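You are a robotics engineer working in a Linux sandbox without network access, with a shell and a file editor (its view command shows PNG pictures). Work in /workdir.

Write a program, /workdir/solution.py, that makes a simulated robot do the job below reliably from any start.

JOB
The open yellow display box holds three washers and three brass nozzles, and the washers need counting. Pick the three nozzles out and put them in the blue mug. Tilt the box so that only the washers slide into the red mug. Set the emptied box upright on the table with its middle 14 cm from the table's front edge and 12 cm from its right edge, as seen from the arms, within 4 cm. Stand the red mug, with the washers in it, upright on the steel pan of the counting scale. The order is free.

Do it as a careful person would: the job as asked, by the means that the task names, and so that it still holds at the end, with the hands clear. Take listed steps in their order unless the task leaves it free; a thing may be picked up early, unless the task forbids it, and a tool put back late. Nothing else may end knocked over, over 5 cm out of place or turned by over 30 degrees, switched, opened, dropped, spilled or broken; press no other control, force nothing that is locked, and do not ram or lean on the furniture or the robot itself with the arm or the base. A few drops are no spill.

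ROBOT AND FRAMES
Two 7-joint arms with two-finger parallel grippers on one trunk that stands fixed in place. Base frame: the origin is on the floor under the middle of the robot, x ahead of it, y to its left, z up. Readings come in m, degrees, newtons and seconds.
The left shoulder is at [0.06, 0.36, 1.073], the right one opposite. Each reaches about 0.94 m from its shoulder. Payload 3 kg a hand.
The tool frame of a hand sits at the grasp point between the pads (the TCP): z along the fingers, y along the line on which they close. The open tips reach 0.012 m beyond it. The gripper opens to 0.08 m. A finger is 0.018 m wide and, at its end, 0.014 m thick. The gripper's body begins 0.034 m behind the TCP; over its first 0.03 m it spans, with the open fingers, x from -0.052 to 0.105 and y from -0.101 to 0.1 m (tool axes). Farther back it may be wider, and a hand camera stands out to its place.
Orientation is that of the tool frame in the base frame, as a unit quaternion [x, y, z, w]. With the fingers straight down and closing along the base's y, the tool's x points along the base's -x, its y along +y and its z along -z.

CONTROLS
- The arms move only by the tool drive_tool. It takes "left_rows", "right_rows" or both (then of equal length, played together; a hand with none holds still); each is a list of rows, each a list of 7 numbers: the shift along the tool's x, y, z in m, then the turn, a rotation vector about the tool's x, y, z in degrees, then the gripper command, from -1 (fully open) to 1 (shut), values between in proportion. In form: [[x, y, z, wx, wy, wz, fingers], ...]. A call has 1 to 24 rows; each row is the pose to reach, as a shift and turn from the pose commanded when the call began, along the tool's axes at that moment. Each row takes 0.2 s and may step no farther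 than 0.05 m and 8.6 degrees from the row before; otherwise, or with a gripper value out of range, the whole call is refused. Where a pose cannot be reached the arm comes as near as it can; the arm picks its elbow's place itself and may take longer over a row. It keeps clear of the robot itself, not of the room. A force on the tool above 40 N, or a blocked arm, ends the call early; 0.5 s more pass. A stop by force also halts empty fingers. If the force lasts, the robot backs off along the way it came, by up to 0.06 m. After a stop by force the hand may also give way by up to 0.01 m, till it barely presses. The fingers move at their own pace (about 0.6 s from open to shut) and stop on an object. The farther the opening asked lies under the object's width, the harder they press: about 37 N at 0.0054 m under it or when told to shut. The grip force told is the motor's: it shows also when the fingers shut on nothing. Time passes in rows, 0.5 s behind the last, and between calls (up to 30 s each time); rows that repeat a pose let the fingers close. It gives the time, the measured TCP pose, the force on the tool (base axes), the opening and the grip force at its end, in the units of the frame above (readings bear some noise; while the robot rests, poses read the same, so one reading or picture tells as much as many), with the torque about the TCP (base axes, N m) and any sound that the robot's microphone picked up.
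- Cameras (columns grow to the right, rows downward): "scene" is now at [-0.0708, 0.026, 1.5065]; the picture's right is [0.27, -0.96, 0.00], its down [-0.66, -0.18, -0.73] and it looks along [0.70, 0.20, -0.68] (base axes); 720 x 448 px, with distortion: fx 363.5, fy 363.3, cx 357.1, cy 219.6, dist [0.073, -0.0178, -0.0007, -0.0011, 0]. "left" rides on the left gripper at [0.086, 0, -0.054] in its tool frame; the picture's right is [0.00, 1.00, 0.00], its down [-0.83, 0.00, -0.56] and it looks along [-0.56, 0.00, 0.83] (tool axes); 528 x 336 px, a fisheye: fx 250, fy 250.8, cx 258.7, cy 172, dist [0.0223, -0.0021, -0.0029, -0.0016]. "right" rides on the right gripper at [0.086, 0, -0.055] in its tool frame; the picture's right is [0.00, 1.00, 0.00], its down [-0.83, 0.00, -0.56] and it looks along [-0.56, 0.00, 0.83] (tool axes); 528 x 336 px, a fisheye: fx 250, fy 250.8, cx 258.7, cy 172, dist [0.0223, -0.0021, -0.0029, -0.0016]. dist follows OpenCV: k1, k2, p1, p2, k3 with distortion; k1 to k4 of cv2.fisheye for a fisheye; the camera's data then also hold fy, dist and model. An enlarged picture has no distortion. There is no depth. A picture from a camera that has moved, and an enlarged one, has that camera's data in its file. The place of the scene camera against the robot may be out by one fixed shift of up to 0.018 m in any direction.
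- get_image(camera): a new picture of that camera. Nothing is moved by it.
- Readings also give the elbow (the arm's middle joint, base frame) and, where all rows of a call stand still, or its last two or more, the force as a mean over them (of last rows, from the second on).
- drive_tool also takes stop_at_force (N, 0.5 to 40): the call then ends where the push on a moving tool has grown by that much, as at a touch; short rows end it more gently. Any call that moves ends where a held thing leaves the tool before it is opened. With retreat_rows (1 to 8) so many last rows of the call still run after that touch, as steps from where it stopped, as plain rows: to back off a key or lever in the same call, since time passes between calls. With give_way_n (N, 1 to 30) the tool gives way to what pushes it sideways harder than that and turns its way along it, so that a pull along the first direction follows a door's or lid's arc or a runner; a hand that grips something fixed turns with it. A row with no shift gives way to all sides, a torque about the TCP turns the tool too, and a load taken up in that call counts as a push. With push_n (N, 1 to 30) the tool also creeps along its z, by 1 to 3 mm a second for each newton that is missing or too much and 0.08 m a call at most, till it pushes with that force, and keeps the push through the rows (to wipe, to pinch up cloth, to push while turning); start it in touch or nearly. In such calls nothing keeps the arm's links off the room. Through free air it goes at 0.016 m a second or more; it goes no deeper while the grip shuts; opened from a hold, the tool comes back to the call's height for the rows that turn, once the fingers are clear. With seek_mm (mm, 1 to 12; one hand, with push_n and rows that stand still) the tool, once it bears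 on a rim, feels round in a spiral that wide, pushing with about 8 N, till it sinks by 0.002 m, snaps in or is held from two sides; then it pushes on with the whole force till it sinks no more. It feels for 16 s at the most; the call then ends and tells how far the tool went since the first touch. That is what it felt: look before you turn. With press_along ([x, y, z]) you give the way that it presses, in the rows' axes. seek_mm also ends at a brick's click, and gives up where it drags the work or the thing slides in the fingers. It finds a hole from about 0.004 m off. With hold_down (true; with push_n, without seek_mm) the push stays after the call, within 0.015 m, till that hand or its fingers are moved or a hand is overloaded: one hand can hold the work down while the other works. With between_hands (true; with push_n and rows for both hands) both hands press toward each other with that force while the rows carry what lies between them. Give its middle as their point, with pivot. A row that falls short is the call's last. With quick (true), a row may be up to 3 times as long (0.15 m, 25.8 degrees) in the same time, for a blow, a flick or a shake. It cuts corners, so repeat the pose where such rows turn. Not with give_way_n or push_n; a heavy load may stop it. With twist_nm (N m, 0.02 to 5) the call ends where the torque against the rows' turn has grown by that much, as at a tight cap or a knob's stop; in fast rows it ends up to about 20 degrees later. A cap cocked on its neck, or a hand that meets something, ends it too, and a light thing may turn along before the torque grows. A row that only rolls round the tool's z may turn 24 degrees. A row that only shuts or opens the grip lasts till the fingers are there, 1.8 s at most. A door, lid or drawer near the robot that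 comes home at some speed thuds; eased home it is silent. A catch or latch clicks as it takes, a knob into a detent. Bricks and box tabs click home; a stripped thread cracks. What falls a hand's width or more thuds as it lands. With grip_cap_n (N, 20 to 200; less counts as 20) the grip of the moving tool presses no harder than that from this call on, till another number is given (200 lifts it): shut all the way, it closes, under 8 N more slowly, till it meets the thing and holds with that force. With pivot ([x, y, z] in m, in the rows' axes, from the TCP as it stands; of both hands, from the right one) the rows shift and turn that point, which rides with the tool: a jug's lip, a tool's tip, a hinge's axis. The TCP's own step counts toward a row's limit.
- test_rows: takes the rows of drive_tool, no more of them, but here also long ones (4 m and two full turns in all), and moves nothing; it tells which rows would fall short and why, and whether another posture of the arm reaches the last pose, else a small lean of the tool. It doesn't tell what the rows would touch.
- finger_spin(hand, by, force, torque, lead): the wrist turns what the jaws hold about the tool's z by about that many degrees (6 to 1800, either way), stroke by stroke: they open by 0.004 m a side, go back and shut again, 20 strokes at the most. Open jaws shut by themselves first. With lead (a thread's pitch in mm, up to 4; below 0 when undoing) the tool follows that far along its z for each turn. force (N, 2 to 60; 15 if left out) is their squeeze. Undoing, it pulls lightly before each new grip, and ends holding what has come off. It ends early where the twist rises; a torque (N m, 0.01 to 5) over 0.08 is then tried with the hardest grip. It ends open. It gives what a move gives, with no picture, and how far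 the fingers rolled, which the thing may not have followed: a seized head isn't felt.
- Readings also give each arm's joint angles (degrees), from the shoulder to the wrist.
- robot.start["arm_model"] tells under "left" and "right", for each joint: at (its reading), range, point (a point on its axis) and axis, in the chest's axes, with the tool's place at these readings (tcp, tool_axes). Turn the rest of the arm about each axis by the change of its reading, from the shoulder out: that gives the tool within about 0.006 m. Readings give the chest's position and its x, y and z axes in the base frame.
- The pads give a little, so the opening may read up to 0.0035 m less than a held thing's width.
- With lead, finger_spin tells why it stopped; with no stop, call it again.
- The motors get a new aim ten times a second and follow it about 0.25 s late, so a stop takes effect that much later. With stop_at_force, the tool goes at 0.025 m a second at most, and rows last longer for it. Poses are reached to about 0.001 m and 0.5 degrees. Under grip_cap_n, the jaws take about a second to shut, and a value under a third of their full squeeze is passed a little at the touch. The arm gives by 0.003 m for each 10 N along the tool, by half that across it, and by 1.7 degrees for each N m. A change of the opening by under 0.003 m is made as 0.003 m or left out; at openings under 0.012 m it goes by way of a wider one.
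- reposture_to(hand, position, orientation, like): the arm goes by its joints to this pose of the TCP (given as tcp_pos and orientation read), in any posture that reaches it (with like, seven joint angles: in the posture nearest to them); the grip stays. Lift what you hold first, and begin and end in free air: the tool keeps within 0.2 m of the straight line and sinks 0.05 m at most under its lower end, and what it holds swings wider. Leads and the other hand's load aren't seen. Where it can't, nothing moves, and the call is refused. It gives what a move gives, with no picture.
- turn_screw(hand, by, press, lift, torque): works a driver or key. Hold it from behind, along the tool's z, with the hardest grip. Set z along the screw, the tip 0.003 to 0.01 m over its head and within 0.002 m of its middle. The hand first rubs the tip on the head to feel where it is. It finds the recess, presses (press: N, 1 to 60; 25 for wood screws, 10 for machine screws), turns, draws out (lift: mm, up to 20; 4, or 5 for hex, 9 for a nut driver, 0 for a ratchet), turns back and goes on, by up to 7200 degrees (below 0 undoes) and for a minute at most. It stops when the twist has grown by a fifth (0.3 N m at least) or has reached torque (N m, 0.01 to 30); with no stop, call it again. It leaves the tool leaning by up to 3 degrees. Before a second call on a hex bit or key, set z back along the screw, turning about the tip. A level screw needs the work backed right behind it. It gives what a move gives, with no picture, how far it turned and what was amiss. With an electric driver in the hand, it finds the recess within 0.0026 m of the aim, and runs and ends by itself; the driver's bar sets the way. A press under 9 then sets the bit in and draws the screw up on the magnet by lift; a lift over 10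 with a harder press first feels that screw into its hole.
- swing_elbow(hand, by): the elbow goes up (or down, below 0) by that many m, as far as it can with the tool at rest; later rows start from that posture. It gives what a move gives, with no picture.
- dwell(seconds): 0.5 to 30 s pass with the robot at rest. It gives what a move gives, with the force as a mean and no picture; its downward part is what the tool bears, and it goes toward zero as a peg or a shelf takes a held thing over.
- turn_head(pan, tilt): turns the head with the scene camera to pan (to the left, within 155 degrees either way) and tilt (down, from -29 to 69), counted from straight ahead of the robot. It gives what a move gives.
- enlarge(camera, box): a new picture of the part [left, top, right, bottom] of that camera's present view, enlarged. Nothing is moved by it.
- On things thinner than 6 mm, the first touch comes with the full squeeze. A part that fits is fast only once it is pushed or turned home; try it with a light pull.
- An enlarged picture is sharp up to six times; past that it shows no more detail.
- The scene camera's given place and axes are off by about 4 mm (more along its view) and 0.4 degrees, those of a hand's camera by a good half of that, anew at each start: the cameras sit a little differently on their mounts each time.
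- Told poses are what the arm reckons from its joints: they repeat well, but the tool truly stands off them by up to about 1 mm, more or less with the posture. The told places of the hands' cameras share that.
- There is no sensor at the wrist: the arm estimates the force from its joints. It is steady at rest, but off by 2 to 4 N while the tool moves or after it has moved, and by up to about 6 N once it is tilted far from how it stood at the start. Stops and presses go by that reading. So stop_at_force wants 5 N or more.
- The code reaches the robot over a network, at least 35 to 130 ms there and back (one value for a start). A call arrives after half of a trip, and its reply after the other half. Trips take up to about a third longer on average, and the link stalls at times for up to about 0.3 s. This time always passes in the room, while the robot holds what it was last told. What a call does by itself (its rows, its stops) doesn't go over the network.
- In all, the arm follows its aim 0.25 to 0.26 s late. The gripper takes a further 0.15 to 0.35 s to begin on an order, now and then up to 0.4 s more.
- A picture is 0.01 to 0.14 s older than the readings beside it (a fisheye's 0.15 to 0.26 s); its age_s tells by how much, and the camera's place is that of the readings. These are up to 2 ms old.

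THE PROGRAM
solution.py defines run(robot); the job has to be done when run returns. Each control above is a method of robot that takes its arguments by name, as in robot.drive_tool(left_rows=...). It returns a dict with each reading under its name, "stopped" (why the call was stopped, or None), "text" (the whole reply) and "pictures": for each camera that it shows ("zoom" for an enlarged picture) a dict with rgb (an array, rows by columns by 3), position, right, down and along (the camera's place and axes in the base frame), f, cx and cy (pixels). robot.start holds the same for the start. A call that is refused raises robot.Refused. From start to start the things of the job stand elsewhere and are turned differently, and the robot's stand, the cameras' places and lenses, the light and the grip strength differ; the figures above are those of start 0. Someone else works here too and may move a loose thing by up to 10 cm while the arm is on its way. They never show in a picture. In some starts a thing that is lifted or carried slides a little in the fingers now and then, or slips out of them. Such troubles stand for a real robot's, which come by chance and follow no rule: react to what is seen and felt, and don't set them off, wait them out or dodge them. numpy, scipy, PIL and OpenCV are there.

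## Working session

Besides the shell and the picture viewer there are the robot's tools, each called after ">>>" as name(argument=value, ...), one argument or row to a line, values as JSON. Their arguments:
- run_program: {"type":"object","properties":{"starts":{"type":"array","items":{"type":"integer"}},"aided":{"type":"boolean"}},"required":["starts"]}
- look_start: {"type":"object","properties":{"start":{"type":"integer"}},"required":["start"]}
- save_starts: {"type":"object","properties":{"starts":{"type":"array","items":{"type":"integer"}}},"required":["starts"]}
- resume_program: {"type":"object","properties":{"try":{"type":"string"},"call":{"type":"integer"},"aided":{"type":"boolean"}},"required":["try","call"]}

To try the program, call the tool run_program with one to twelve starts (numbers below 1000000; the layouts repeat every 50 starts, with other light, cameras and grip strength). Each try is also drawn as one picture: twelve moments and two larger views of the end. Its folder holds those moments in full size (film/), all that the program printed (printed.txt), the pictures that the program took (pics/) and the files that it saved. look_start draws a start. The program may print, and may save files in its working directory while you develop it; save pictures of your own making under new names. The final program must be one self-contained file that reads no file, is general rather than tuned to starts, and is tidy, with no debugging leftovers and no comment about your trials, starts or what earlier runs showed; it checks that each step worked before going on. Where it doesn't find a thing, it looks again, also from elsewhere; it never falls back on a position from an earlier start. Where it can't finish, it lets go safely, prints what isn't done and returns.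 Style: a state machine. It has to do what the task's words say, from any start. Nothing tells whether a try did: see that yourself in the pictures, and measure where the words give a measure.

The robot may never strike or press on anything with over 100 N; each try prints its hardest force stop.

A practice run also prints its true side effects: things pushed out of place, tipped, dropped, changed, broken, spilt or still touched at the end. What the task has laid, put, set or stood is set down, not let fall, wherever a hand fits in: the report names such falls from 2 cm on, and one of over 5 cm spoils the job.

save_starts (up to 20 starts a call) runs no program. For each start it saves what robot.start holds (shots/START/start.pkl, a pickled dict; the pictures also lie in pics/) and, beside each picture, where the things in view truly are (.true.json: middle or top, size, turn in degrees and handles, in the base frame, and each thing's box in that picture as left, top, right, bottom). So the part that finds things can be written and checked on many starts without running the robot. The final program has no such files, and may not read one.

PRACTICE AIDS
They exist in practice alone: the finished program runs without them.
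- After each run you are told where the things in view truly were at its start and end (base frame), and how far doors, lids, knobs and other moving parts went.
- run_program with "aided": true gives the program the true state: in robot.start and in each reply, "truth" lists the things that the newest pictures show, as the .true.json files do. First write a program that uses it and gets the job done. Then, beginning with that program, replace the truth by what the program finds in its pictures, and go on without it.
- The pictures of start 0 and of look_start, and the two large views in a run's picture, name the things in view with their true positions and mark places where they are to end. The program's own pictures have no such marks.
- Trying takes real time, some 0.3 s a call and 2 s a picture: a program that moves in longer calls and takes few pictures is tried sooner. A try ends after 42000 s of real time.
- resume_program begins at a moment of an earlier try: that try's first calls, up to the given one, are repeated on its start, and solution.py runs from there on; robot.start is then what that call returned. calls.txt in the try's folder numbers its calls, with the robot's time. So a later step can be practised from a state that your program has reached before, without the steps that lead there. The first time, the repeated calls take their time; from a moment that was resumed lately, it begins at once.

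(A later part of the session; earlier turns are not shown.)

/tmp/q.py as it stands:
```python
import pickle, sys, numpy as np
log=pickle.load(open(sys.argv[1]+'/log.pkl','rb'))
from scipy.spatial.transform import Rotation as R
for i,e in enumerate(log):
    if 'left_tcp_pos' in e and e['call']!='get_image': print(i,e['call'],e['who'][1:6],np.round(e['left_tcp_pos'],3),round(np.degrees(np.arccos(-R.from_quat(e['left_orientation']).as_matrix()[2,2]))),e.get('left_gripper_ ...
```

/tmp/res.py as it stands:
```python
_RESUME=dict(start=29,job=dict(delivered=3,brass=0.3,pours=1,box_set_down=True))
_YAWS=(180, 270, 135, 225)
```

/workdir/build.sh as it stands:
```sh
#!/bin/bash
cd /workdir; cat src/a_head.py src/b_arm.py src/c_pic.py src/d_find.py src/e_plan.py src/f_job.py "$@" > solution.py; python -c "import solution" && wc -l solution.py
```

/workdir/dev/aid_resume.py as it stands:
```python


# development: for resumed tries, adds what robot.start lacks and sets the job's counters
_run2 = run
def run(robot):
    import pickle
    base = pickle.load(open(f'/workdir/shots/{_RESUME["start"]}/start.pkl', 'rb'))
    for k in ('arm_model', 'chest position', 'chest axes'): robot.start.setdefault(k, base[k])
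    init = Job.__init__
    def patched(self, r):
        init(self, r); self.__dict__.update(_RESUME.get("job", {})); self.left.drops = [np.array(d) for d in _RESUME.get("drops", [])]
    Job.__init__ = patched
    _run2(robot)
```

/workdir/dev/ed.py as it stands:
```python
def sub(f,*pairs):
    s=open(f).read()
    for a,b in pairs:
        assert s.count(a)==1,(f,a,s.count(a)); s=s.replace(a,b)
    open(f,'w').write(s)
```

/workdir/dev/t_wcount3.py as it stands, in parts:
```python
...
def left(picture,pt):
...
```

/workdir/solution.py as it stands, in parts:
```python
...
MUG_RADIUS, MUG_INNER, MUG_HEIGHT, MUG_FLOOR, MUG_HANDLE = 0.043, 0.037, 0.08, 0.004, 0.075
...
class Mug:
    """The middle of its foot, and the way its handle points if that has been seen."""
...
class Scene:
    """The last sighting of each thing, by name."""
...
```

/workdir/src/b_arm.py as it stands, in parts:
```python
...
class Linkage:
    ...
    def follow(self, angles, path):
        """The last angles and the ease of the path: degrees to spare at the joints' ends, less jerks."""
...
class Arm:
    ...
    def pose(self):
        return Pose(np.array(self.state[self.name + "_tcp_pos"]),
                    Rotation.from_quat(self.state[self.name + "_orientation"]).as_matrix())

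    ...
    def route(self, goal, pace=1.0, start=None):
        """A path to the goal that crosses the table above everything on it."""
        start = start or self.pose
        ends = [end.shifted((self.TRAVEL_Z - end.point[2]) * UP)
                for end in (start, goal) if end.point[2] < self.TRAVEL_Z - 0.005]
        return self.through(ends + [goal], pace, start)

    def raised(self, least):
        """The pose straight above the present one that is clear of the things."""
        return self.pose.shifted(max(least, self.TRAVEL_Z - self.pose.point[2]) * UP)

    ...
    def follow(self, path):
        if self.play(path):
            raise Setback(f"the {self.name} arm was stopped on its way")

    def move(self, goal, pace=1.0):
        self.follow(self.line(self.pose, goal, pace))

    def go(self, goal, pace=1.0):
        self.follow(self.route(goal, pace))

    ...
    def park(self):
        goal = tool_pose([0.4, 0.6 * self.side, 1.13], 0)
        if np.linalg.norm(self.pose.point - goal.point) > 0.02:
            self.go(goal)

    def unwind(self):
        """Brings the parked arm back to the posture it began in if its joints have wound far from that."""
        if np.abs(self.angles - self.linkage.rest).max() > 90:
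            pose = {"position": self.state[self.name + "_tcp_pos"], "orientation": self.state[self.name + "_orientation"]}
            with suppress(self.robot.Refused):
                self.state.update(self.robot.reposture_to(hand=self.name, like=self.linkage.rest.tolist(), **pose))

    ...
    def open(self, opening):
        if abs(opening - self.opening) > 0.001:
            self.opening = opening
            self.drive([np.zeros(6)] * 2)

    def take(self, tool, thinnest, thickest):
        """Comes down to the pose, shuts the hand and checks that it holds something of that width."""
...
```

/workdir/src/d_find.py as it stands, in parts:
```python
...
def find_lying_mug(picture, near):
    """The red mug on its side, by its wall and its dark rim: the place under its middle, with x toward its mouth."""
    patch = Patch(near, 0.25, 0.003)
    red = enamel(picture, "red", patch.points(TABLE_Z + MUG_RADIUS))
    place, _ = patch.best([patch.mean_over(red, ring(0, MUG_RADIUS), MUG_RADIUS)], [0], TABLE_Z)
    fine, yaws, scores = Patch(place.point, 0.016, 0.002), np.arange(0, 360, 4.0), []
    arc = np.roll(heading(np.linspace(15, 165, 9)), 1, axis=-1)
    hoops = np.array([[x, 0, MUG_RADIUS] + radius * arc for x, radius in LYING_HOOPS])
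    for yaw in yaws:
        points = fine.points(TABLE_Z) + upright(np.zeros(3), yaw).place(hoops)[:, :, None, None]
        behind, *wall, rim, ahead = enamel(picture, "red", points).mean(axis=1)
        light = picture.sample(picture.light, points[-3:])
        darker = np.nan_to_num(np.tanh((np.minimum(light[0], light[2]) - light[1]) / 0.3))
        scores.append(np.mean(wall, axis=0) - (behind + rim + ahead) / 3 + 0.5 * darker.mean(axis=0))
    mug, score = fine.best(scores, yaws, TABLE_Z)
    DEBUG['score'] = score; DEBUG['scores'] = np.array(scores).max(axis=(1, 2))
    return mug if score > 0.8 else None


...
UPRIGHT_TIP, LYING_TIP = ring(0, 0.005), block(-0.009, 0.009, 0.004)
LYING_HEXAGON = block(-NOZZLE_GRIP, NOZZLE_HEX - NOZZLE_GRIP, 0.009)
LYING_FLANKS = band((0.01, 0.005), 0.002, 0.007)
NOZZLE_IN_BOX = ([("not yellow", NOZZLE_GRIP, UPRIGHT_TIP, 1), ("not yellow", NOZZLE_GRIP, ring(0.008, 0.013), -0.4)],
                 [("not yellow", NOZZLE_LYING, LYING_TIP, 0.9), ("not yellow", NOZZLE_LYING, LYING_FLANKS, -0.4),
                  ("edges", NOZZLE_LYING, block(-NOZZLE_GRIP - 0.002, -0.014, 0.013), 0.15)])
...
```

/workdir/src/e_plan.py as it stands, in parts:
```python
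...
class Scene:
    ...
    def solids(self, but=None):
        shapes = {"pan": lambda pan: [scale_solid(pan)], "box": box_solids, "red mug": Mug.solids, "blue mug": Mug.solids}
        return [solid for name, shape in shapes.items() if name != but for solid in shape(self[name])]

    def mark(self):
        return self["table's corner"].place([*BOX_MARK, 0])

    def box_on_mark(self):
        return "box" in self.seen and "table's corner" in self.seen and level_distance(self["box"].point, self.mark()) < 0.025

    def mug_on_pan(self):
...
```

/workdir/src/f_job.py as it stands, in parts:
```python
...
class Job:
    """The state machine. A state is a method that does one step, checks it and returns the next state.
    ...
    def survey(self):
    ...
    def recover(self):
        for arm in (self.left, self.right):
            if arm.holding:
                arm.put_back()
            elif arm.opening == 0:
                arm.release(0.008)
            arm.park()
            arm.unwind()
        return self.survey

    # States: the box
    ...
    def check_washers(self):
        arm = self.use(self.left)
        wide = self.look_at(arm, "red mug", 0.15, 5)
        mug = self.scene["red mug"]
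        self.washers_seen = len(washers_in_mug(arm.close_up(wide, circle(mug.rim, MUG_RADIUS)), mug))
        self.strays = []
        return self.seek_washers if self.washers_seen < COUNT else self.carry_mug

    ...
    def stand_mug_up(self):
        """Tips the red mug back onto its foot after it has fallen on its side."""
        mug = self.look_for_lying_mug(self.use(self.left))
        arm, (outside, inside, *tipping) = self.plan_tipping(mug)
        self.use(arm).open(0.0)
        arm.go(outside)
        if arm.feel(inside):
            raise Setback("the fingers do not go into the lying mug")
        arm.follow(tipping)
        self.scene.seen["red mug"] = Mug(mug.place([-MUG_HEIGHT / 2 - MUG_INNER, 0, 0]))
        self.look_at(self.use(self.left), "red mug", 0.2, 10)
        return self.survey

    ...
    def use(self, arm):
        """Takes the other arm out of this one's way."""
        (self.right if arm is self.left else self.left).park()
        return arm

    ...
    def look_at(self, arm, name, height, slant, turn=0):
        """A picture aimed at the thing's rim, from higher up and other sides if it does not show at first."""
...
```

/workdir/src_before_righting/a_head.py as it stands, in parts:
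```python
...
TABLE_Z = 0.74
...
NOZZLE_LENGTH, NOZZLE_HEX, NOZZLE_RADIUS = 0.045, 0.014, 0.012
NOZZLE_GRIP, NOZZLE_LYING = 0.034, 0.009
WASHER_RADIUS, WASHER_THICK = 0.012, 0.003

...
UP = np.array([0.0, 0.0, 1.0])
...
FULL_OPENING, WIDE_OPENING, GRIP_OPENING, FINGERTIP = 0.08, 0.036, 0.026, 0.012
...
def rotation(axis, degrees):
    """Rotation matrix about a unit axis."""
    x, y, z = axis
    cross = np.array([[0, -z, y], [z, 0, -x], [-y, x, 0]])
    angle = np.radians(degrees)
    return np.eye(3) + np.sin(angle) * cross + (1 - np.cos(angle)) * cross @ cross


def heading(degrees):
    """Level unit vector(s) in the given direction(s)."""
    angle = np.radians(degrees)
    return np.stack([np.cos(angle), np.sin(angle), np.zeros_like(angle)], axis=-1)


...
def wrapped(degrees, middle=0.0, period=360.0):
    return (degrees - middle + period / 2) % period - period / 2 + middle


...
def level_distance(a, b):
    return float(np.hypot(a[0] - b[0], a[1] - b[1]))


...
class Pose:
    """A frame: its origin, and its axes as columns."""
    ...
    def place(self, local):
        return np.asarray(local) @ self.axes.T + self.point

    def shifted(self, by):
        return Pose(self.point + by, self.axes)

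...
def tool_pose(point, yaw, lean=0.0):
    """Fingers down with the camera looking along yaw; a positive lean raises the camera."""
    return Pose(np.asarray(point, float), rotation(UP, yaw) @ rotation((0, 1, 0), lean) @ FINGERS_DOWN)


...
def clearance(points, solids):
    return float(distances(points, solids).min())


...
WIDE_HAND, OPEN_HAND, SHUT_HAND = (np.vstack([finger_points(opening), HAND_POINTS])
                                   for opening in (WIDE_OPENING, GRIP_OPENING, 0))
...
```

```bash
cd /workdir && cat > /tmp/exp.py <<'E'

DEBUG = {}
def run(robot):
    job = Job(robot); arm = job.left; scene = job.scene
    job.survey()
    for yaw in _YAWS:
        job.look_at(job.use(arm), "red mug", 0.17, 10)
        mug = scene["red mug"]; foot = mug.point + 0.039 * heading(yaw)
        options = []
        for who, side, turn, lean in product((job.left, job.right), (90, -90), (0, 180), (30, 40)):
            if mug.handle is not None and abs(wrapped(yaw + side - mug.handle)) < 30: continue
            grip = tool_pose(mug.point + 0.039 * heading(yaw + side) + 0.07 * UP, yaw + turn, -lean if turn == 0 else lean)
            path = [Pose(foot + 0.004 * UP - 0.03 * t / 84 * heading(yaw), rotation(heading(yaw + 90), t)) @ grip.shifted(-foot) for t in range(0, 85, 3)]
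            options.append((min(who.ease(who.route(grip) + path), 1000 * min(clearance(p.place(OPEN_HAND), scene.solids(but="red mug")) for p in path),
                1000 * (path[-1].place(OPEN_HAND)[:, 2].min() - TABLE_Z)), grip, path, who))
        ease, grip, path, who = max(options, key=lambda o: o[0])
        if ease < 3: print(yaw, 'cannot lay down', ease); continue
        job.use(who)
        who.open(GRIP_OPENING); who.go(grip.shifted(0.05 * UP)); who.take(grip, 0.002, 0.014); who.follow(path)
        who.taken_at = None; who.open(0.02); who.move(who.pose.shifted(0.03 * heading(yaw) + 0.005 * UP)); who.move(who.raised(0))
        scene.lost["red mug"] = scene.seen.pop("red mug")
        print('before', who.name, who.angles); job.recover(); print('after', who.angles)
        for attempt in range(2):
            try:
                job.stand_mug_up(); err = 'ok'
            except Setback as e: err = str(e); job.recover()
            print(yaw, err, 'score', DEBUG.get('score'), scene.seen.get("red mug"))
            if err == 'ok': break
        else: return
    job.check_washers(); print('washers', job.washers_seen)
E
./build.sh /tmp/res.py /tmp/exp.py dev/aid_log.py dev/aid_resume.py
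```

```text
1723 solution.py
```

>>> resume_program(
  try="044_start79",
  call=176,
)

```text
start 79: the program crashed; ended at 450 s after 17 calls; force stops 0; side effects: mug tipped; mug is still touched; picture: runs/049_start79/film.png
truly, at the start (base frame, m): glue nozzle middle [0.725, -0.12, 0.766], turned 90.0 degrees; enamel mug middle [0.519, 0.27, 0.78], turned 178.0 degrees; glue nozzle middle [0.735, -0.16, 0.766], turned 90.0 degrees; glue nozzle middle [0.725, -0.2, 0.766], turned 90.0 degrees; display box middle [0.73, -0.16, 0.765], turned -90.0 degrees; enamel mug middle [0.499, 0.09, 0.78], turned -173.0 degrees; washer middle [0.765, -0.2, 0.745], turned 90.0 degrees; washer middle [0.695, -0.16, 0.745], turned 90.0 degrees; washer middle [0.765, -0.12, 0.745], turned 90.0 degrees; packing table middle [0.85, 0.52, 0.37], turned 90.0 degrees; scale pan top [0.825, 0.14, 0.82], turned -90.0 degrees; counting scale article dial middle [0.67, 0.245, 0.801], turned to 0.0 degrees (shut 0.0, open 120.0); counting scale tare button middle [0.654, 0.14, 0.796], slid to -0.0 (shut 0.0, open 0.004); counting scale power switch middle [0.64, 0.025, 0.804], turned to -0.0 degrees (shut 0.0, open 56.0); counting scale pan middle [0.825, 0.14, 0.819], slid to 0.0015 (shut 0.0, open 0.016)
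truly, at the end (base frame, m): glue nozzle middle [0.52, 0.274, 0.766], turned -36.0 degrees; enamel mug middle [0.519, 0.269, 0.78], turned 178.0 degrees; glue nozzle middle [0.558, 0.262, 0.766], turned 114.0 degrees; glue nozzle middle [0.541, 0.286, 0.766], turned -140.0 degrees; display box middle [0.491, -0.18, 0.765], turned -90.0 degrees; enamel mug middle [0.459, 0.083, 0.783], turned 167.0 degrees; washer middle [0.465, 0.085, 0.755], turned -107.0 degrees; washer middle [0.482, 0.067, 0.757], turned -49.0 degrees; washer middle [0.481, 0.09, 0.755], turned 67.0 degrees; packing table middle [0.85, 0.52, 0.37], turned 90.0 degrees; scale pan top [0.825, 0.14, 0.82], turned -90.0 degrees; counting scale power switch middle [0.64, 0.025, 0.804], turned to -0.0 degrees (shut 0.0, open 56.0); counting scale tare button middle [0.654, 0.14, 0.796], slid to -0.0 (shut 0.0, open 0.004); counting scale article dial middle [0.67, 0.245, 0.801], turned to 0.0 degrees (shut 0.0, open 120.0); counting scale pan middle [0.825, 0.14, 0.819], slid to 0.0015 (shut 0.0, open 0.016)
truly, parts that move: counting scale article dial turns from 0 (shut) to 120 (open) degrees: 0 at the start, 0 to 0 on the way, 0 at the end; counting scale tare button slides from 0 (shut) to 4 (open) mm: -0 at the start, -0 to -0 on the way, -0 at the end; counting scale power switch turns from 0 (shut) to 56 (open) degrees: -0 at the start, -0 to -0 on the way, -0 at the end; counting scale pan slides from 0 (shut) to 16 (open) mm: 1.5 at the start, 1.5 to 1.5 on the way, 1.5 at the end; bag sealer arm turns from 0 (shut) to 20 (open) degrees: -0 at the start, -0 to -0 on the way, -0 at the end
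Traceback (most recent call last):
  File "solution.py", line 1723, in run
    _run2(robot)
    ~~~~~^^^^^^^
  File "solution.py", line 1709, in run
    try: _run(p)
         ~~~~^^^
  File "solution.py", line 1670, in run
    who.open(GRIP_OPENING); who.go(grip.shifted(0.05 * UP)); who.take(grip, 0.002, 0.014); who.follow(path)
                                                                                           ~~~~~~~~~~^^^^^^
  File "solution.py", line 408, in follow
    if self.play(path):
       ~~~~~~~~~^^^^^^
  File "solution.py", line 404, in play
    raise Setback(f"the {self.name} arm fell short")
<run_path>.Setback: the left arm fell short
```

```bash
cd /workdir && sed -i 's/who.take(grip, 0.002, 0.014); who.follow(path)/who.take(grip, 0.002, 0.014)\n        with suppress(Setback): who.follow(path)/' /tmp/exp.py && ./build.sh /tmp/res.py /tmp/exp.py dev/aid_log.py dev/aid_resume.py
```

```text
1724 solution.py
```

>>> resume_program(
  try="044_start79",
  call=176,
)

```text
start 79: the program crashed; ended at 452 s after 19 calls; force stops 0; side effects: mug tipped; mug is still touched; picture: runs/050_start79/film.png
truly, at the start (base frame, m): glue nozzle middle [0.725, -0.12, 0.766], turned 90.0 degrees; enamel mug middle [0.519, 0.27, 0.78], turned 178.0 degrees; glue nozzle middle [0.735, -0.16, 0.766], turned 90.0 degrees; glue nozzle middle [0.725, -0.2, 0.766], turned 90.0 degrees; display box middle [0.73, -0.16, 0.765], turned -90.0 degrees; enamel mug middle [0.499, 0.09, 0.78], turned -173.0 degrees; washer middle [0.765, -0.2, 0.745], turned 90.0 degrees; washer middle [0.695, -0.16, 0.745], turned 90.0 degrees; washer middle [0.765, -0.12, 0.745], turned 90.0 degrees; packing table middle [0.85, 0.52, 0.37], turned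 90.0 degrees; scale pan top [0.825, 0.14, 0.82], turned -90.0 degrees; counting scale article dial middle [0.67, 0.245, 0.801], turned to 0.0 degrees (shut 0.0, open 120.0); counting scale tare button middle [0.654, 0.14, 0.796], slid to -0.0 (shut 0.0, open 0.004); counting scale power switch middle [0.64, 0.025, 0.804], turned to -0.0 degrees (shut 0.0, open 56.0); counting scale pan middle [0.825, 0.14, 0.819], slid to 0.0015 (shut 0.0, open 0.016)
truly, at the end (base frame, m): glue nozzle middle [0.52, 0.274, 0.766], turned -36.0 degrees; enamel mug middle [0.519, 0.269, 0.78], turned 178.0 degrees; glue nozzle middle [0.558, 0.262, 0.766], turned 114.0 degrees; glue nozzle middle [0.541, 0.286, 0.766], turned -140.0 degrees; display box middle [0.491, -0.18, 0.765], turned -90.0 degrees; enamel mug middle [0.437, 0.075, 0.783], turned 180.0 degrees; washer middle [0.444, 0.064, 0.754], turned -73.0 degrees; washer middle [0.461, 0.055, 0.759], turned -39.0 degrees; washer middle [0.458, 0.078, 0.753], turned 44.0 degrees; packing table middle [0.85, 0.52, 0.37], turned 90.0 degrees; scale pan top [0.825, 0.14, 0.82], turned -90.0 degrees; counting scale power switch middle [0.64, 0.025, 0.804], turned to -0.0 degrees (shut 0.0, open 56.0); counting scale tare button middle [0.654, 0.14, 0.796], slid to -0.0 (shut 0.0, open 0.004); counting scale article dial middle [0.67, 0.245, 0.801], turned to 0.0 degrees (shut 0.0, open 120.0); counting scale pan middle [0.825, 0.14, 0.819], slid to 0.0015 (shut 0.0, open 0.016)
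truly, parts that move: counting scale article dial turns from 0 (shut) to 120 (open) degrees: 0 at the start, 0 to 0 on the way, 0 at the end; counting scale tare button slides from 0 (shut) to 4 (open) mm: -0 at the start, -0 to -0 on the way, -0 at the end; counting scale power switch turns from 0 (shut) to 56 (open) degrees: -0 at the start, -0 to -0 on the way, -0 at the end; counting scale pan slides from 0 (shut) to 16 (open) mm: 1.5 at the start, 1.5 to 1.5 on the way, 1.5 at the end; bag sealer arm turns from 0 (shut) to 20 (open) degrees: -0 at the start, -0 to -0 on the way, -0 at the end
Traceback (most recent call last):
  File "solution.py", line 1724, in run
    _run2(robot)
    ~~~~~^^^^^^^
  File "solution.py", line 1710, in run
    try: _run(p)
         ~~~~^^^
  File "solution.py", line 1672, in run
    who.taken_at = None; who.open(0.02); who.move(who.pose.shifted(0.03 * heading(yaw) + 0.005 * UP)); who.move(who.raised(0))
                                         ~~~~~~~~^^^^^^^^^^^^^^^^^^^^^^^^^^^^^^^^^^^^^^^^^^^^^^^^^^^^
  File "solution.py", line 412, in move
    self.follow(self.line(self.pose, goal, pace))
    ~~~~~~~~~~~^^^^^^^^^^^^^^^^^^^^^^^^^^^^^^^^^^
  File "solution.py", line 408, in follow
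    if self.play(path):
       ~~~~~~~~~^^^^^^
  File "solution.py", line 404, in play
    raise Setback(f"the {self.name} arm fell short")
<run_path>.Setback: the left arm fell short
```

```bash
cd /workdir && cat runs/050_start79/printed.txt | grep note; python /tmp/q.py runs/050_start79 | tail -6; tail -3 runs/050_start79/calls.txt; python - <<'E'
import pickle
log=pickle.load(open('/workdir/runs/050_start79/log.pkl','rb'))
for e in log[-4:]: print(e['left_joint angles'], e['left_elbow'], [l for l in e['text'].split('\n') if not l.startswith(('left_','right_','chest','head','clock'))])
E
```

```text
14 drive_tool ['play', '<genexpr>', 'feel', 'take', 'run'] [0.513 0.051 0.811] 40 0.0264 [-2.8, 1.0, 1.1] None
15 drive_tool ['take', 'run', 'run', 'run', '<module>'] [0.513 0.051 0.812] 40 0.0071 [-3.2, 1.8, 5.7] None
16 drive_tool ['play', 'follow', 'run', 'run', 'run'] [0.47  0.05  0.821] 2 0.0061 [-0.6, -0.4, 0.5] None
17 drive_tool ['play', 'follow', 'run', 'run', 'run'] [0.438 0.047 0.799] 44 0.0121 [5.6, -6.2, 25.0] None
18 drive_tool ['open', 'run', 'run', 'run', '<module>'] [0.438 0.046 0.804] 44 0.0202 [0.1, -1.4, 3.0] None
19 drive_tool ['play', 'follow', 'move', 'run', 'run'] [0.408 0.05  0.795] 44 0.0202 [2.4, -3.1, 1.1] None
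193 448.7 s drive_tool
194 450.9 s drive_tool
195 452.1 s drive_tool
[32.3, 20.2, 4.3, 135.7, -6.1, 22.0, 41.6] [0.2141, 0.2551, 1.3411] ["left joints allow a turn about the tool's z of: [290.0, -120.0]"]
[114.9, 58.8, -63.4, 149.4, -20.3, -21.5, 95.0] [0.005, 0.0659, 1.205] ["left joints allow a turn about the tool's z of: [350.0, -100.0]"]
[115.3, 57.9, -63.9, 149.6, -20.4, -20.9, 94.0] [0.005, 0.0693, 1.2099] ["left joints allow a turn about the tool's z of: [350.0, -110.0]"]
[119.9, 58.6, -62.7, 153.2, -16.9, -21.8, 96.0] [-0.0212, 0.073, 1.205] ["left joints allow a turn about the tool's z of: [350.0, -100.0]"]
```

```bash
cd /workdir && python - <<'E'
s=open('/tmp/exp.py').read()
s=s.replace("who.taken_at = None; who.open(0.02); who.move(who.pose.shifted(0.03 * heading(yaw) + 0.005 * UP)); who.move(who.raised(0))",
"""who.taken_at = None; who.open(0.024)
        with suppress(Setback): who.move(who.pose.shifted(-0.025 * who.pose.axes[:, 2] + 0.01 * heading(yaw)))
        with suppress(Setback): who.move(who.raised(0))""")
open('/tmp/exp.py','w').write(s)
E
echo '_RESUME=dict(start=29,job=dict(delivered=3,brass=0.3,pours=1,box_set_down=True))
_YAWS=(270, 135, 225, 180)' > /tmp/res.py; ./build.sh /tmp/res.py /tmp/exp.py dev/aid_log.py dev/aid_resume.py
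```

```text
1726 solution.py
```

>>> resume_program(
  try="044_start79",
  call=176,
)

```text
start 79: the program ran to its end; ended at 522 s after 46 calls; force stops 0; side effects: none; picture: runs/051_start79/film.png
truly, at the start (base frame, m): glue nozzle middle [0.725, -0.12, 0.766], turned 90.0 degrees; enamel mug middle [0.519, 0.27, 0.78], turned 178.0 degrees; glue nozzle middle [0.735, -0.16, 0.766], turned 90.0 degrees; glue nozzle middle [0.725, -0.2, 0.766], turned 90.0 degrees; display box middle [0.73, -0.16, 0.765], turned -90.0 degrees; enamel mug middle [0.499, 0.09, 0.78], turned -173.0 degrees; washer middle [0.765, -0.2, 0.745], turned 90.0 degrees; washer middle [0.695, -0.16, 0.745], turned 90.0 degrees; washer middle [0.765, -0.12, 0.745], turned 90.0 degrees; packing table middle [0.85, 0.52, 0.37], turned 90.0 degrees; scale pan top [0.825, 0.14, 0.82], turned -90.0 degrees; counting scale article dial middle [0.67, 0.245, 0.801], turned to 0.0 degrees (shut 0.0, open 120.0); counting scale tare button middle [0.654, 0.14, 0.796], slid to -0.0 (shut 0.0, open 0.004); counting scale power switch middle [0.64, 0.025, 0.804], turned to -0.0 degrees (shut 0.0, open 56.0); counting scale pan middle [0.825, 0.14, 0.819], slid to 0.0015 (shut 0.0, open 0.016)
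truly, at the end (base frame, m): glue nozzle middle [0.52, 0.274, 0.766], turned -36.0 degrees; enamel mug middle [0.519, 0.269, 0.78], turned 178.0 degrees; glue nozzle middle [0.558, 0.262, 0.766], turned 114.0 degrees; glue nozzle middle [0.541, 0.286, 0.766], turned -140.0 degrees; display box middle [0.491, -0.18, 0.765], turned -90.0 degrees; enamel mug middle [0.552, 0.051, 0.78], turned -145.0 degrees; washer middle [0.553, 0.069, 0.748], turned -108.0 degrees; washer middle [0.562, 0.083, 0.745], turned 80.0 degrees; washer middle [0.544, 0.066, 0.745], turned 105.0 degrees; packing table middle [0.85, 0.52, 0.37], turned 90.0 degrees; scale pan top [0.825, 0.14, 0.82], turned -90.0 degrees
truly, parts that move: counting scale article dial turns from 0 (shut) to 120 (open) degrees: 0 at the start, 0 to 0 on the way, 0 at the end; counting scale tare button slides from 0 (shut) to 4 (open) mm: -0 at the start, -0 to -0 on the way, -0 at the end; counting scale power switch turns from 0 (shut) to 56 (open) degrees: -0 at the start, -0 to -0 on the way, -0 at the end; counting scale pan slides from 0 (shut) to 16 (open) mm: 1.5 at the start, 1.5 to 1.5 on the way, 1.5 at the end; bag sealer arm turns from 0 (shut) to 20 (open) degrees: -0 at the start, -0 to -0 on the way, -0 at the end
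270 cannot lay down -8.52844268143757
before right [104.6  43.3 -43.8 100.8 -23.6  67.9 -57.6]
after [ 43.3 -58.9 -56.  131.5 -45.5  91.2   5. ]
135 the left camera cannot be brought to look at [0.53 0.07 0.82] score 1.3789045810699463 Mug(point=array([0.53068916, 0.06631131, 0.74      ]), handle=None)
135 not found: red mug score 0.23471468687057495 Mug(point=array([0.53068916, 0.06631131, 0.74      ]), handle=None)
```

```bash
cd /workdir && grep note runs/051_start79/printed.txt; python - <<'E'
import pickle, numpy as np
log=pickle.load(open('/workdir/runs/051_start79/log.pkl','rb'))
for i,e in enumerate(log):
    if i>20 and 'left_joint angles' in e and e['call'] in('drive_tool','reposture_to'): print(i,e['clock'],e['call'],e['who'][2:5],np.round(e['left_tcp_pos'],3),np.round(e['left_joint angles']), e['left_contact_force'], e.get('stopped'))
E
```

```text
21 460.9 drive_tool ['follow', 'run', 'run'] [0.4   0.6   1.128] [-14. -26. -19. 136.  -9.  70. -28.] [-1.9, -0.5, 1.4] None
22 463.3 drive_tool ['run', 'run', 'run'] [0.4   0.6   1.128] [-14. -26. -19. 136.  -9.  70. -28.] [-1.9, -0.4, 1.4] None
23 464.4 drive_tool ['follow', 'move', 'run'] [0.4   0.6   1.128] [-14. -26. -19. 136.  -9.  70. -28.] [-1.8, -0.4, 1.4] None
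24 466.0 drive_tool ['follow', 'move', 'run'] [0.4   0.6   1.128] [-14. -26. -19. 136.  -9.  70. -28.] [-2.9, -0.3, 2.0] None
25 470.4 drive_tool ['follow', 'go', 'park'] [0.4   0.601 1.128] [-14. -26. -19. 136.  -9.  70. -28.] [-0.2, -0.5, 1.8] None
26 474.6 drive_tool ['follow', 'go', 'park'] [0.4   0.601 1.128] [-14. -27. -19. 136.  -9.  70. -28.] [-0.5, 0.0, 0.6] None
27 479.8 drive_tool ['follow', 'go', 'go_to_look'] [0.513 0.035 1.014] [ 25.  16.  19. 106. -24.  79. -38.] [-0.3, -0.1, 3.5] None
30 482.0 drive_tool ['follow', 'go', 'go_to_look'] [0.475 0.066 0.914] [ 24.  16.  18. 122. -27.  64. -32.] [-1.8, -0.7, 4.4] None
33 484.3 drive_tool ['stand_mug_up', 'run', 'run'] [0.475 0.066 0.914] [ 24.  16.  18. 122. -27.  64. -32.] [-2.0, -0.7, 4.5] None
34 487.5 drive_tool ['follow', 'go', 'stand_mug_up'] [0.439 0.137 0.914] [ 17.  -5.  16. 156.  28.  17. -52.] [0.6, -0.8, 0.0] None
35 490.5 drive_tool ['follow', 'go', 'stand_mug_up'] [0.424 0.17  0.834] [  23.    9.    7.  149.  146.   14. -160.] [-0.1, -1.8, 1.9] None
36 492.9 drive_tool ['<genexpr>', 'feel', 'stand_mug_up'] [0.439 0.154 0.801] [  25.   17.    4.  143.  152.   16. -166.] [-0.2, -0.3, 3.3] None
37 496.7 drive_tool ['follow', 'stand_mug_up', 'run'] [0.477 0.118 0.836] [  25.   17.    8.  135.  146.    8. -157.] [1.6, -0.2, 0.2] None
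38 500.4 drive_tool ['follow', 'stand_mug_up', 'run'] [0.52  0.077 0.837] [  25.   24.   11.  124.  141.    2. -151.] [-0.4, -0.2, 0.3] None
39 502.0 drive_tool ['release', 'recover', 'run'] [0.52  0.077 0.837] [  25.   24.   11.  124.  141.    2. -151.] [-0.3, -0.2, 0.4] None
40 503.6 drive_tool ['follow', 'move', 'release'] [0.519 0.077 0.915] [  -5.   18.   45.  127.  123.   -9. -134.] [0.3, -3.1, -1.6] None
41 508.9 drive_tool ['follow', 'go', 'park'] [0.401 0.602 1.127] [-53. -26.  16. 136.   8.  69. -42.] [-2.3, -0.2, 0.6] None
42 510.7 drive_tool ['go_to_look', 'aim', 'look_for_lying_mug'] [0.401 0.602 1.127] [-53. -26.  16. 136.   8.  69. -42.] [-2.5, -0.1, 1.3] None
43 515.9 drive_tool ['follow', 'go', 'go_to_look'] [0.512 0.036 1.013] [ -8.  25.  58. 105. -37.  86. -29.] [-0.9, 0.5, 2.7] None
46 521.7 drive_tool ['follow', 'go', 'park'] [0.402 0.601 1.129] [-54. -26.  16. 135.   8.  70. -42.] [0.0, -0.7, 0.6] None
```

View /workdir/runs/051_start79/film.png

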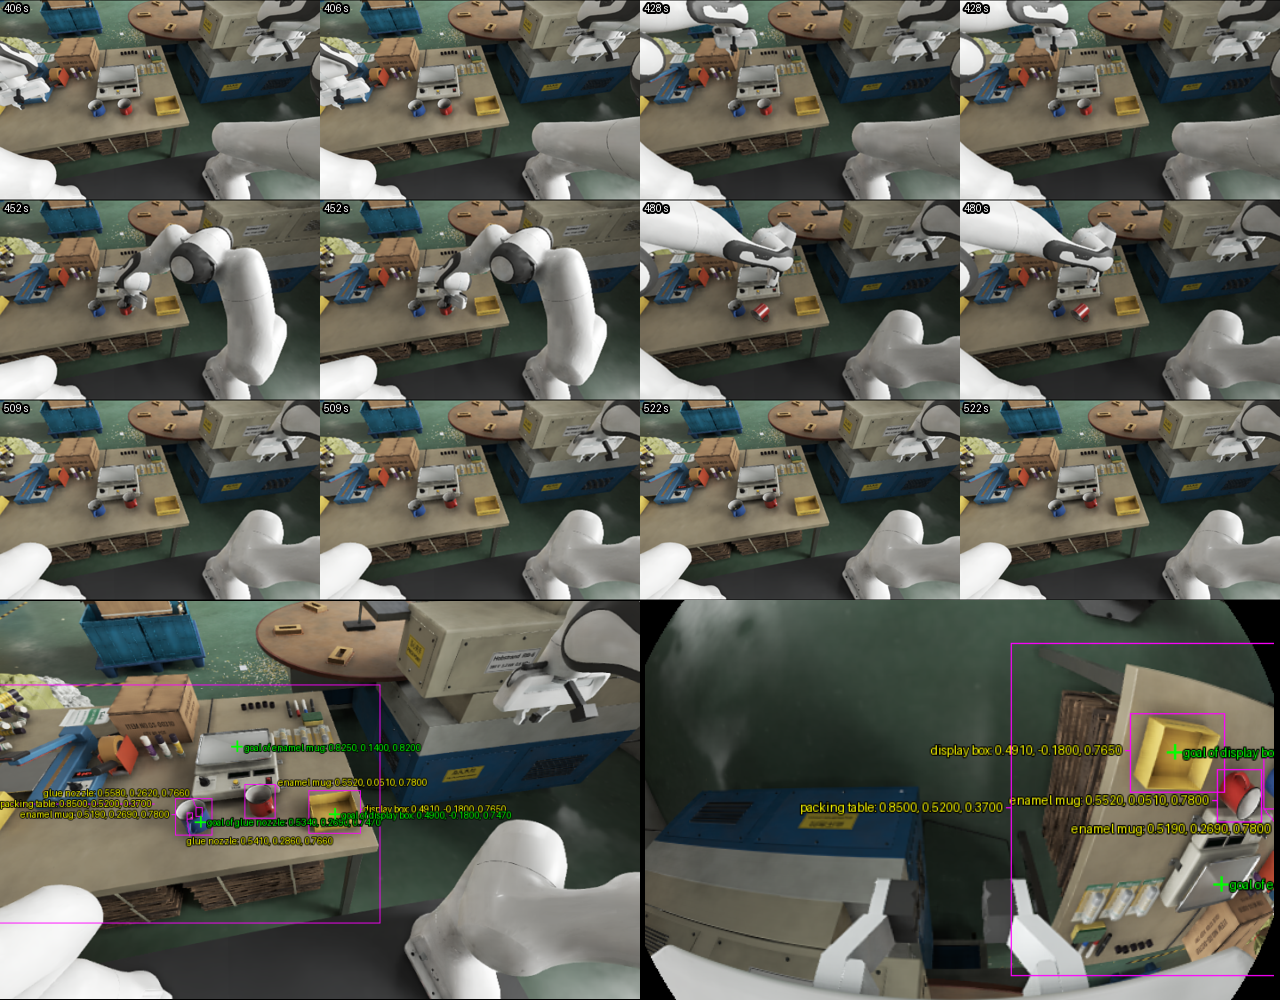

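```bash
cd /workdir && PYTHONPATH=dev python - <<'E'
from ed import sub
sub('src/b_arm.py',('''        """Brings the parked arm back to the posture it began in if its joints have wound far from that."""
''','''        """Parks the arm, in the posture that it began in if its joints have wound far from that."""
        self.park()
'''))
sub('src/f_job.py',('''            arm.park()
            arm.unwind()
''','''            arm.unwind()
'''),('''        self.scene.seen["red mug"] = Mug(mug.place([-MUG_HEIGHT / 2 - MUG_INNER, 0, 0]))
''','''        arm.unwind()
        self.scene.seen["red mug"] = Mug(mug.place([-MUG_HEIGHT / 2 - MUG_INNER, 0, 0]))
'''))
sub('src/d_find.py',("""    DEBUG['score'] = score; DEBUG['scores'] = np.array(scores).max(axis=(1, 2))\n""",""))
E
cat > /tmp/res.py <<'E'
_RESUME=dict(start=3,job=dict(delivered=3,brass=0.3,pours=1,box_set_down=True))
_si = Scene.__init__
def _si2(self):
    _si(self); self.lost["red mug"] = Mug(np.array([0.569,0.063,0.74]))
Scene.__init__ = _si2
_jr = Job.run
def _jr2(self):
    print('before', self.left.angles, self.right.angles); self.recover(); print('after', self.left.angles, self.right.angles); _jr(self)
Job.run = _jr2
E
./build.sh /tmp/res.py dev/aid_state.py dev/aid_log.py dev/aid_resume.py; grep -n DEBUG solution.py
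```

```text
1723 solution.py
```

>>> resume_program(
  try="030_start53",
  call=244,
)

```text
start 53: the program ran to its end; ended at 774 s after 79 calls; force stops 0; side effects: none; picture: runs/052_start53/film.png
truly, at the start (base frame, m): glue nozzle middle [0.725, -0.07, 0.766], turned 90.0 degrees; enamel mug middle [0.499, 0.251, 0.78], turned -167.0 degrees; glue nozzle middle [0.735, -0.11, 0.766], turned 90.0 degrees; glue nozzle middle [0.725, -0.15, 0.766], turned 90.0 degrees; display box middle [0.73, -0.11, 0.765], turned -90.0 degrees; enamel mug middle [0.553, 0.062, 0.78], turned -178.0 degrees; washer middle [0.765, -0.15, 0.745], turned 90.0 degrees; washer middle [0.695, -0.11, 0.745], turned 90.0 degrees; washer middle [0.765, -0.07, 0.745], turned 90.0 degrees; packing table middle [0.85, 0.57, 0.37], turned 90.0 degrees; scale pan top [0.825, 0.19, 0.82], turned -90.0 degrees; counting scale article dial middle [0.67, 0.295, 0.801], turned to 0.0 degrees (shut 0.0, open 120.0); counting scale tare button middle [0.654, 0.19, 0.796], slid to -0.0 (shut 0.0, open 0.004); counting scale power switch middle [0.64, 0.075, 0.804], turned to -0.0 degrees (shut 0.0, open 56.0); counting scale pan middle [0.825, 0.19, 0.819], slid to 0.0015 (shut 0.0, open 0.016)
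truly, at the end (base frame, m): glue nozzle middle [0.529, 0.24, 0.766], turned 111.0 degrees; enamel mug middle [0.499, 0.252, 0.78], turned -168.0 degrees; glue nozzle middle [0.522, 0.258, 0.759], turned -30.0 degrees; display box middle [0.494, -0.131, 0.765], turned -90.0 degrees; enamel mug middle [0.813, 0.182, 0.86], turned -139.0 degrees; packing table middle [0.85, 0.57, 0.37], turned 90.0 degrees; scale pan top [0.825, 0.19, 0.819], turned -90.0 degrees
truly, parts that move: counting scale article dial turns from 0 (shut) to 120 (open) degrees: 0 at the start, 0 to 0 on the way, 0 at the end; counting scale tare button slides from 0 (shut) to 4 (open) mm: -0 at the start, -0 to -0 on the way, -0 at the end; counting scale power switch turns from 0 (shut) to 56 (open) degrees: -0 at the start, -0 to -0 on the way, -0 at the end; counting scale pan slides from 0 (shut) to 16 (open) mm: 1.5 at the start, 1.5 to 4.3 on the way, 2.3 at the end; bag sealer time dial turns from 0 (shut) to 140 (open) degrees: 0 at the start, 0 to 0 on the way, 0 at the end; table carton right flap turns from 90 (shut) to -30 (open) degrees: 90 at the start, 90 to 90 on the way, 90 at the end
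before [-45.4  38.7  80.8 122.  -45.3  60.2 -75.5] [-18.7 -26.  -14.4 135.4  -6.8  70.1 -29.6]
after [  0.4 -30.1 -30.6 135.4 -15.6  71.3 -21.9] [-18.7 -26.  -14.4 135.4  -6.8  70.1 -29.6]
The job is done.
```

```bash
cd /workdir && cat runs/052_start53/states.txt | cut -c1-160; grep -c reposture runs/052_start53/calls.txt; grep note runs/052_start53/printed.txt; grep -n "DEBUG" src/*; ls runs | tail -4
```

```text
2:recover 5:survey 30:stand_mug_up 46:survey 46:inspect_box=0 52:check_washers 56:carry_mug 72:inspect_box=0
1
049_start79
050_start79
051_start79
052_start53
```

View /workdir/runs/052_start53/film.png

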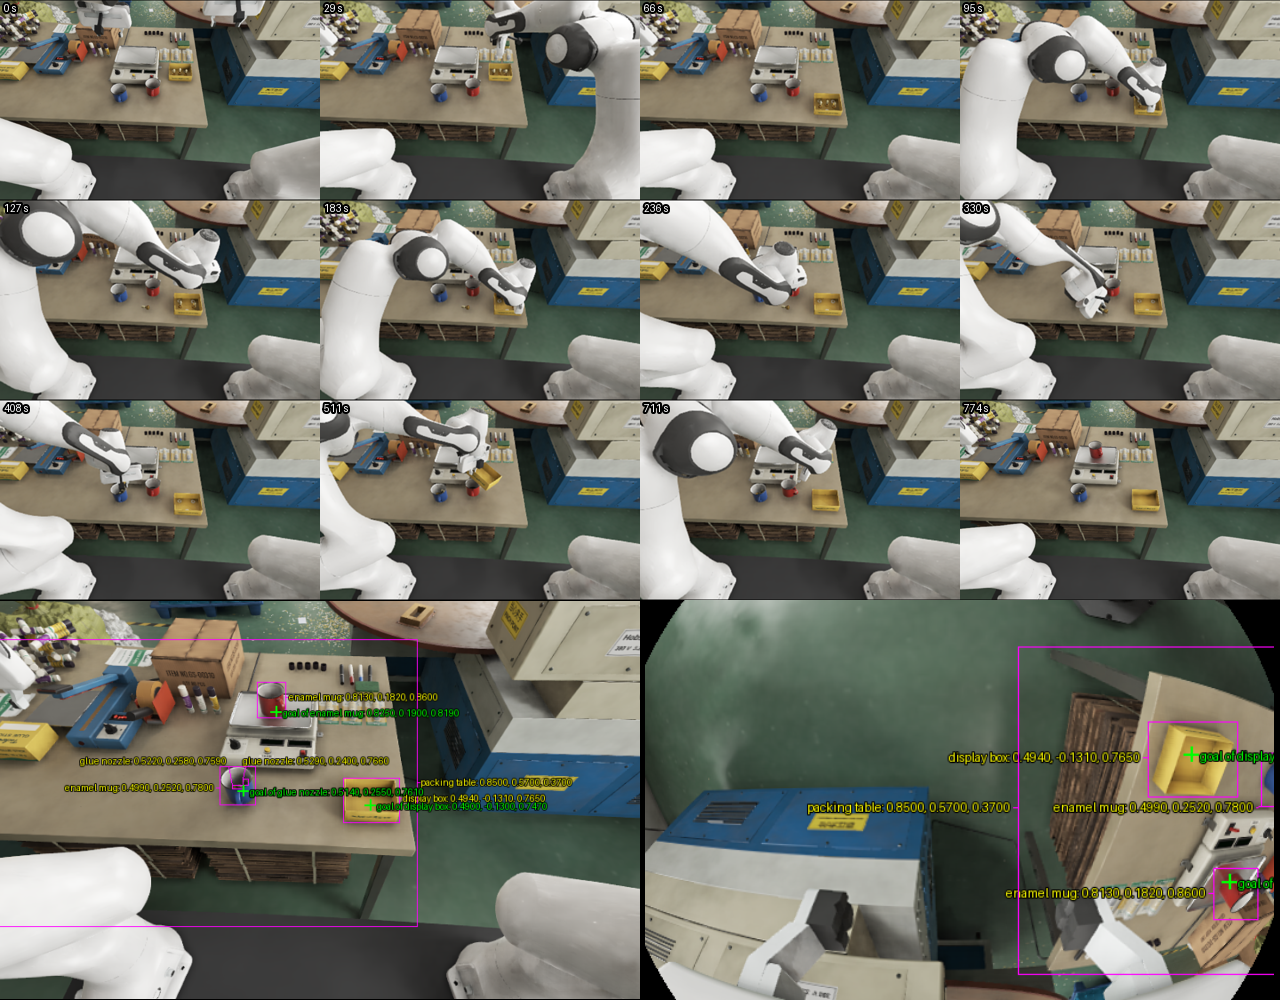

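```bash
cd /workdir && python - <<'E'
import pickle, numpy as np
log=pickle.load(open('/workdir/runs/052_start53/log.pkl','rb'))
for i,e in enumerate(log):
    if e['call']=='reposture_to':
        for k in (i-1,i): print(k,log[k]['clock'],np.round(log[k]['left_tcp_pos'],3),np.round(log[k]['left_joint angles']),log[k]['left_gripper_width'],log[k]['stopped'])
E
./build.sh; awk 'length>125{print FILENAME": "FNR": "length}' src/*.py; python -m pyflakes solution.py 2>&1 | head; python - <<'E'
import re,ast
s=open('/workdir/solution.py').read(); t=ast.parse(s)
names=set()
for n in ast.walk(t):
    if isinstance(n,(ast.FunctionDef,ast.ClassDef)): names.add(n.name)
    if isinstance(n,ast.Name) and isinstance(n.ctx,ast.Store) and n.id.isupper(): names.add(n.id)
print([n for n in names if len(re.findall(r'\b'+n+r'\b',s))<2])
for n in ast.walk(t):
    if isinstance(n,ast.FunctionDef):
        used={m.id for m in ast.walk(n) if isinstance(m,ast.Name)}
        un=[a.arg for a in n.args.args if a.arg not in used and a.arg!='self']
        if un: print(n.name,un)
E
cat src/c_pic.py
```

```text
3 576.2 [0.401 0.601 1.13 ] [-146.   49.  127.  133.  -38.   83.   -3.] 0.0079 None
4 582.2 [0.4   0.6   1.131] [  0. -30. -31. 135. -16.  71. -22.] 0.0079 None
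1649 solution.py
src/e_plan.py: 56: 126
python3.13: No module named pyflakes
['__getitem__', '__matmul__']
# ---------------------------------------------------------------- pictures

class Picture:
    """A picture from a hand's camera. What the hand hides, and what is out of view, reads as NaN."""

    def __init__(self, data, tool, opening, shift):
        self.tool = tool
        self.position = np.array(data["position"], float) + tool.axes @ shift
        self.axes = np.array([data["right"], data["down"], data["along"]], float)
        self.focal = np.array([data["f"], data.get("fy", data["f"])])
        self.centre = np.array([data["cx"], data["cy"]])
        self.fisheye = np.array(data["dist"]) if data.get("model") == "fisheye" else None
        self.size = np.array(data["rgb"].shape[1::-1])
        logs = np.log(cv2.GaussianBlur(np.asarray(data["rgb"], np.float32), (0, 0), 0.6) + 4)
        red, green, blue = np.moveaxis(logs, -1, 0)
        self.light, self.red, self.yellow = logs.mean(axis=-1), red - green, green - blue
        for part in hand_in_view(opening):
            self.hide(tool.place(part))

    def hide(self, corners):
        """Blanks what the convex body with these corners covers."""
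        outline = cv2.convexHull(self.project(corners, 1.6).astype(np.int32))
        for image in (self.light, self.red, self.yellow):
            cv2.fillConvexPoly(image, outline, np.nan)

    def project(self, points, widest=1.04):
        """Pixels (column, row) of points of any array shape; far outside for those out of view."""
        x, y, z = np.moveaxis((np.asarray(points) - self.position) @ self.axes.T, -1, 0)
        radius = np.maximum(np.hypot(x, y), 1e-9)
        angle = np.arctan2(radius, z)
        if self.fisheye is None:
            bent = np.tan(np.minimum(angle, widest))
        else:
            bent = angle * np.polyval([*self.fisheye[::-1], 1], np.minimum(angle, 1.1) ** 2)
        bent = np.where(angle < widest, bent, 50.0)
        return np.stack([x, y], axis=-1) * (bent / radius)[..., None] * self.focal + self.centre

    def sample(self, image, points):
        """The image's values where the points show."""
        pixels = self.project(points)
        values = map_coordinates(image, [pixels[..., 1].ravel(), pixels[..., 0].ravel()], order=1, cval=np.nan)
        return values.reshape(pixels.shape[:-1]).astype(np.float32)


class Patch:
    """A level grid around a place, through which a picture is seen as if from straight above."""

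    def __init__(self, middle, half, step):
        self.step = step
        self.offsets = self.mesh(np.broadcast_to(half, 2))
        self.middle = np.asarray(middle, float)

    def mesh(self, half):
        xs, ys = (self.step * np.arange(-count, count + 1) for count in np.round(half / self.step))
        return np.stack(np.meshgrid(xs, ys, 0.0, indexing="ij"), axis=-1)[:, :, 0]

    def points(self, z):
        return self.offsets + at_height(self.middle, z)

    def mean_over(self, values, shape, reach, yaw=0.0):
        """For each place, the mean of the values under the shape set there; unseen ones count as 0."""
        kernel = shape(*np.moveaxis(self.mesh(np.full(2, reach)) @ rotation(UP, yaw), -1, 0)[:2]).astype(np.float32)
        return cv2.filter2D(np.nan_to_num(values).astype(np.float32), -1, kernel / kernel.sum(),
                            borderType=cv2.BORDER_CONSTANT)

    def best(self, scores, yaws, z):
        """The pose with the highest of the scores, which are given yaw by yaw, and that score."""
        scores = np.array(scores)
        turn, row, column = np.unravel_index(scores.argmax(), scores.shape)
        return upright(self.points(z)[row, column], yaws[turn]), float(scores.max())


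def disk(diameter):
    return cv2.getStructuringElement(cv2.MORPH_ELLIPSE, (2 * int(diameter / 2) + 1,) * 2)


def ramp(values, low, high):
    """-1 at low, 1 at high and in proportion between."""
    return np.clip(2 * (values - low) / (high - low) - 1, -1, 1)


def band(half, inner, outer):
    """The shape that lies between two distances from a rectangle's outline, inward ones negative."""
    def shape(x, y):
        distance = np.maximum(np.abs(x) - half[0], np.abs(y) - half[1])
        return (inner <= distance) & (distance <= outer)
    return shape


def block(first, last, half_width):
    return lambda x, y: (first <= x) & (x <= last) & (np.abs(y) <= half_width)


def ring(inner, outer):
    return lambda x, y: (inner <= np.hypot(x, y)) & (np.hypot(x, y) <= outer)


def arcs(radius, half_width, spread):
    """The two short pieces of a circle that cross the x axis."""
    return lambda x, y: (np.abs(np.hypot(x, y) - radius) < half_width) & (np.abs(y) < spread * np.abs(x))
```

```bash
cd /workdir && PYTHONPATH=dev python - <<'E'
from ed import sub
sub('src/e_plan.py',('''        return "box" in self.seen and "table's corner" in self.seen and level_distance(self["box"].point, self.mark()) < 0.025
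''','''        return ("box" in self.seen and "table's corner" in self.seen
                and level_distance(self["box"].point, self.mark()) < 0.025)
'''))
sub('src/a_head.py',('''NOZZLE_GRIP, NOZZLE_LYING = 0.034, 0.009
''','''TIP_STANDING, TIP_LYING = 0.034, 0.009  # height of the middle of a nozzle's tip
'''))
E
sed -i 's/NOZZLE_GRIP/TIP_STANDING/g; s/NOZZLE_LYING/TIP_LYING/g' src/*.py
sed -i 's/\bUPRIGHT_TIP\b/TIP_FROM_ABOVE/g; s/\bLYING_TIP\b/TIP_FROM_ASIDE/g' src/d_find.py
awk 'length>125{print FILENAME": "FNR": "length}' src/*.py; sed -n '/^# What shows where/,/^def nozzle_cues/p' src/d_find.py; cp -r src src_v2; ./build.sh dev/aid_state.py dev/aid_log.py
```

```text
# What shows where on a nozzle, from the middle of its tip: (cue, height, shape, weight).
TIP_FROM_ABOVE, TIP_FROM_ASIDE = ring(0, 0.005), block(-0.009, 0.009, 0.004)
LYING_HEXAGON = block(-TIP_STANDING, NOZZLE_HEX - TIP_STANDING, 0.009)
LYING_FLANKS = band((0.01, 0.005), 0.002, 0.007)
NOZZLE_IN_BOX = ([("not yellow", TIP_STANDING, TIP_FROM_ABOVE, 1), ("not yellow", TIP_STANDING, ring(0.008, 0.013), -0.4)],
                 [("not yellow", TIP_LYING, TIP_FROM_ASIDE, 0.9), ("not yellow", TIP_LYING, LYING_FLANKS, -0.4),
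                  ("edges", TIP_LYING, block(-TIP_STANDING - 0.002, -0.014, 0.013), 0.15)])
NOZZLE_ON_TABLE = ([("yellow", 0.01, ring(0, 0.0105), 0.9), ("yellow", 0.01, ring(0.016, 0.021), -0.5),
                    ("yellow", TIP_STANDING, TIP_FROM_ABOVE, -0.4), ("bright", TIP_STANDING, TIP_FROM_ABOVE, 0.2)],
                   [("yellow", TIP_LYING, LYING_HEXAGON, 0.7), ("yellow", TIP_LYING, LYING_FLANKS, -0.2),
                    ("bright", TIP_LYING, TIP_FROM_ASIDE, 0.6), ("bright", TIP_LYING, LYING_FLANKS, -0.1)])


def nozzle_cues(picture, spot):
1702 solution.py
```

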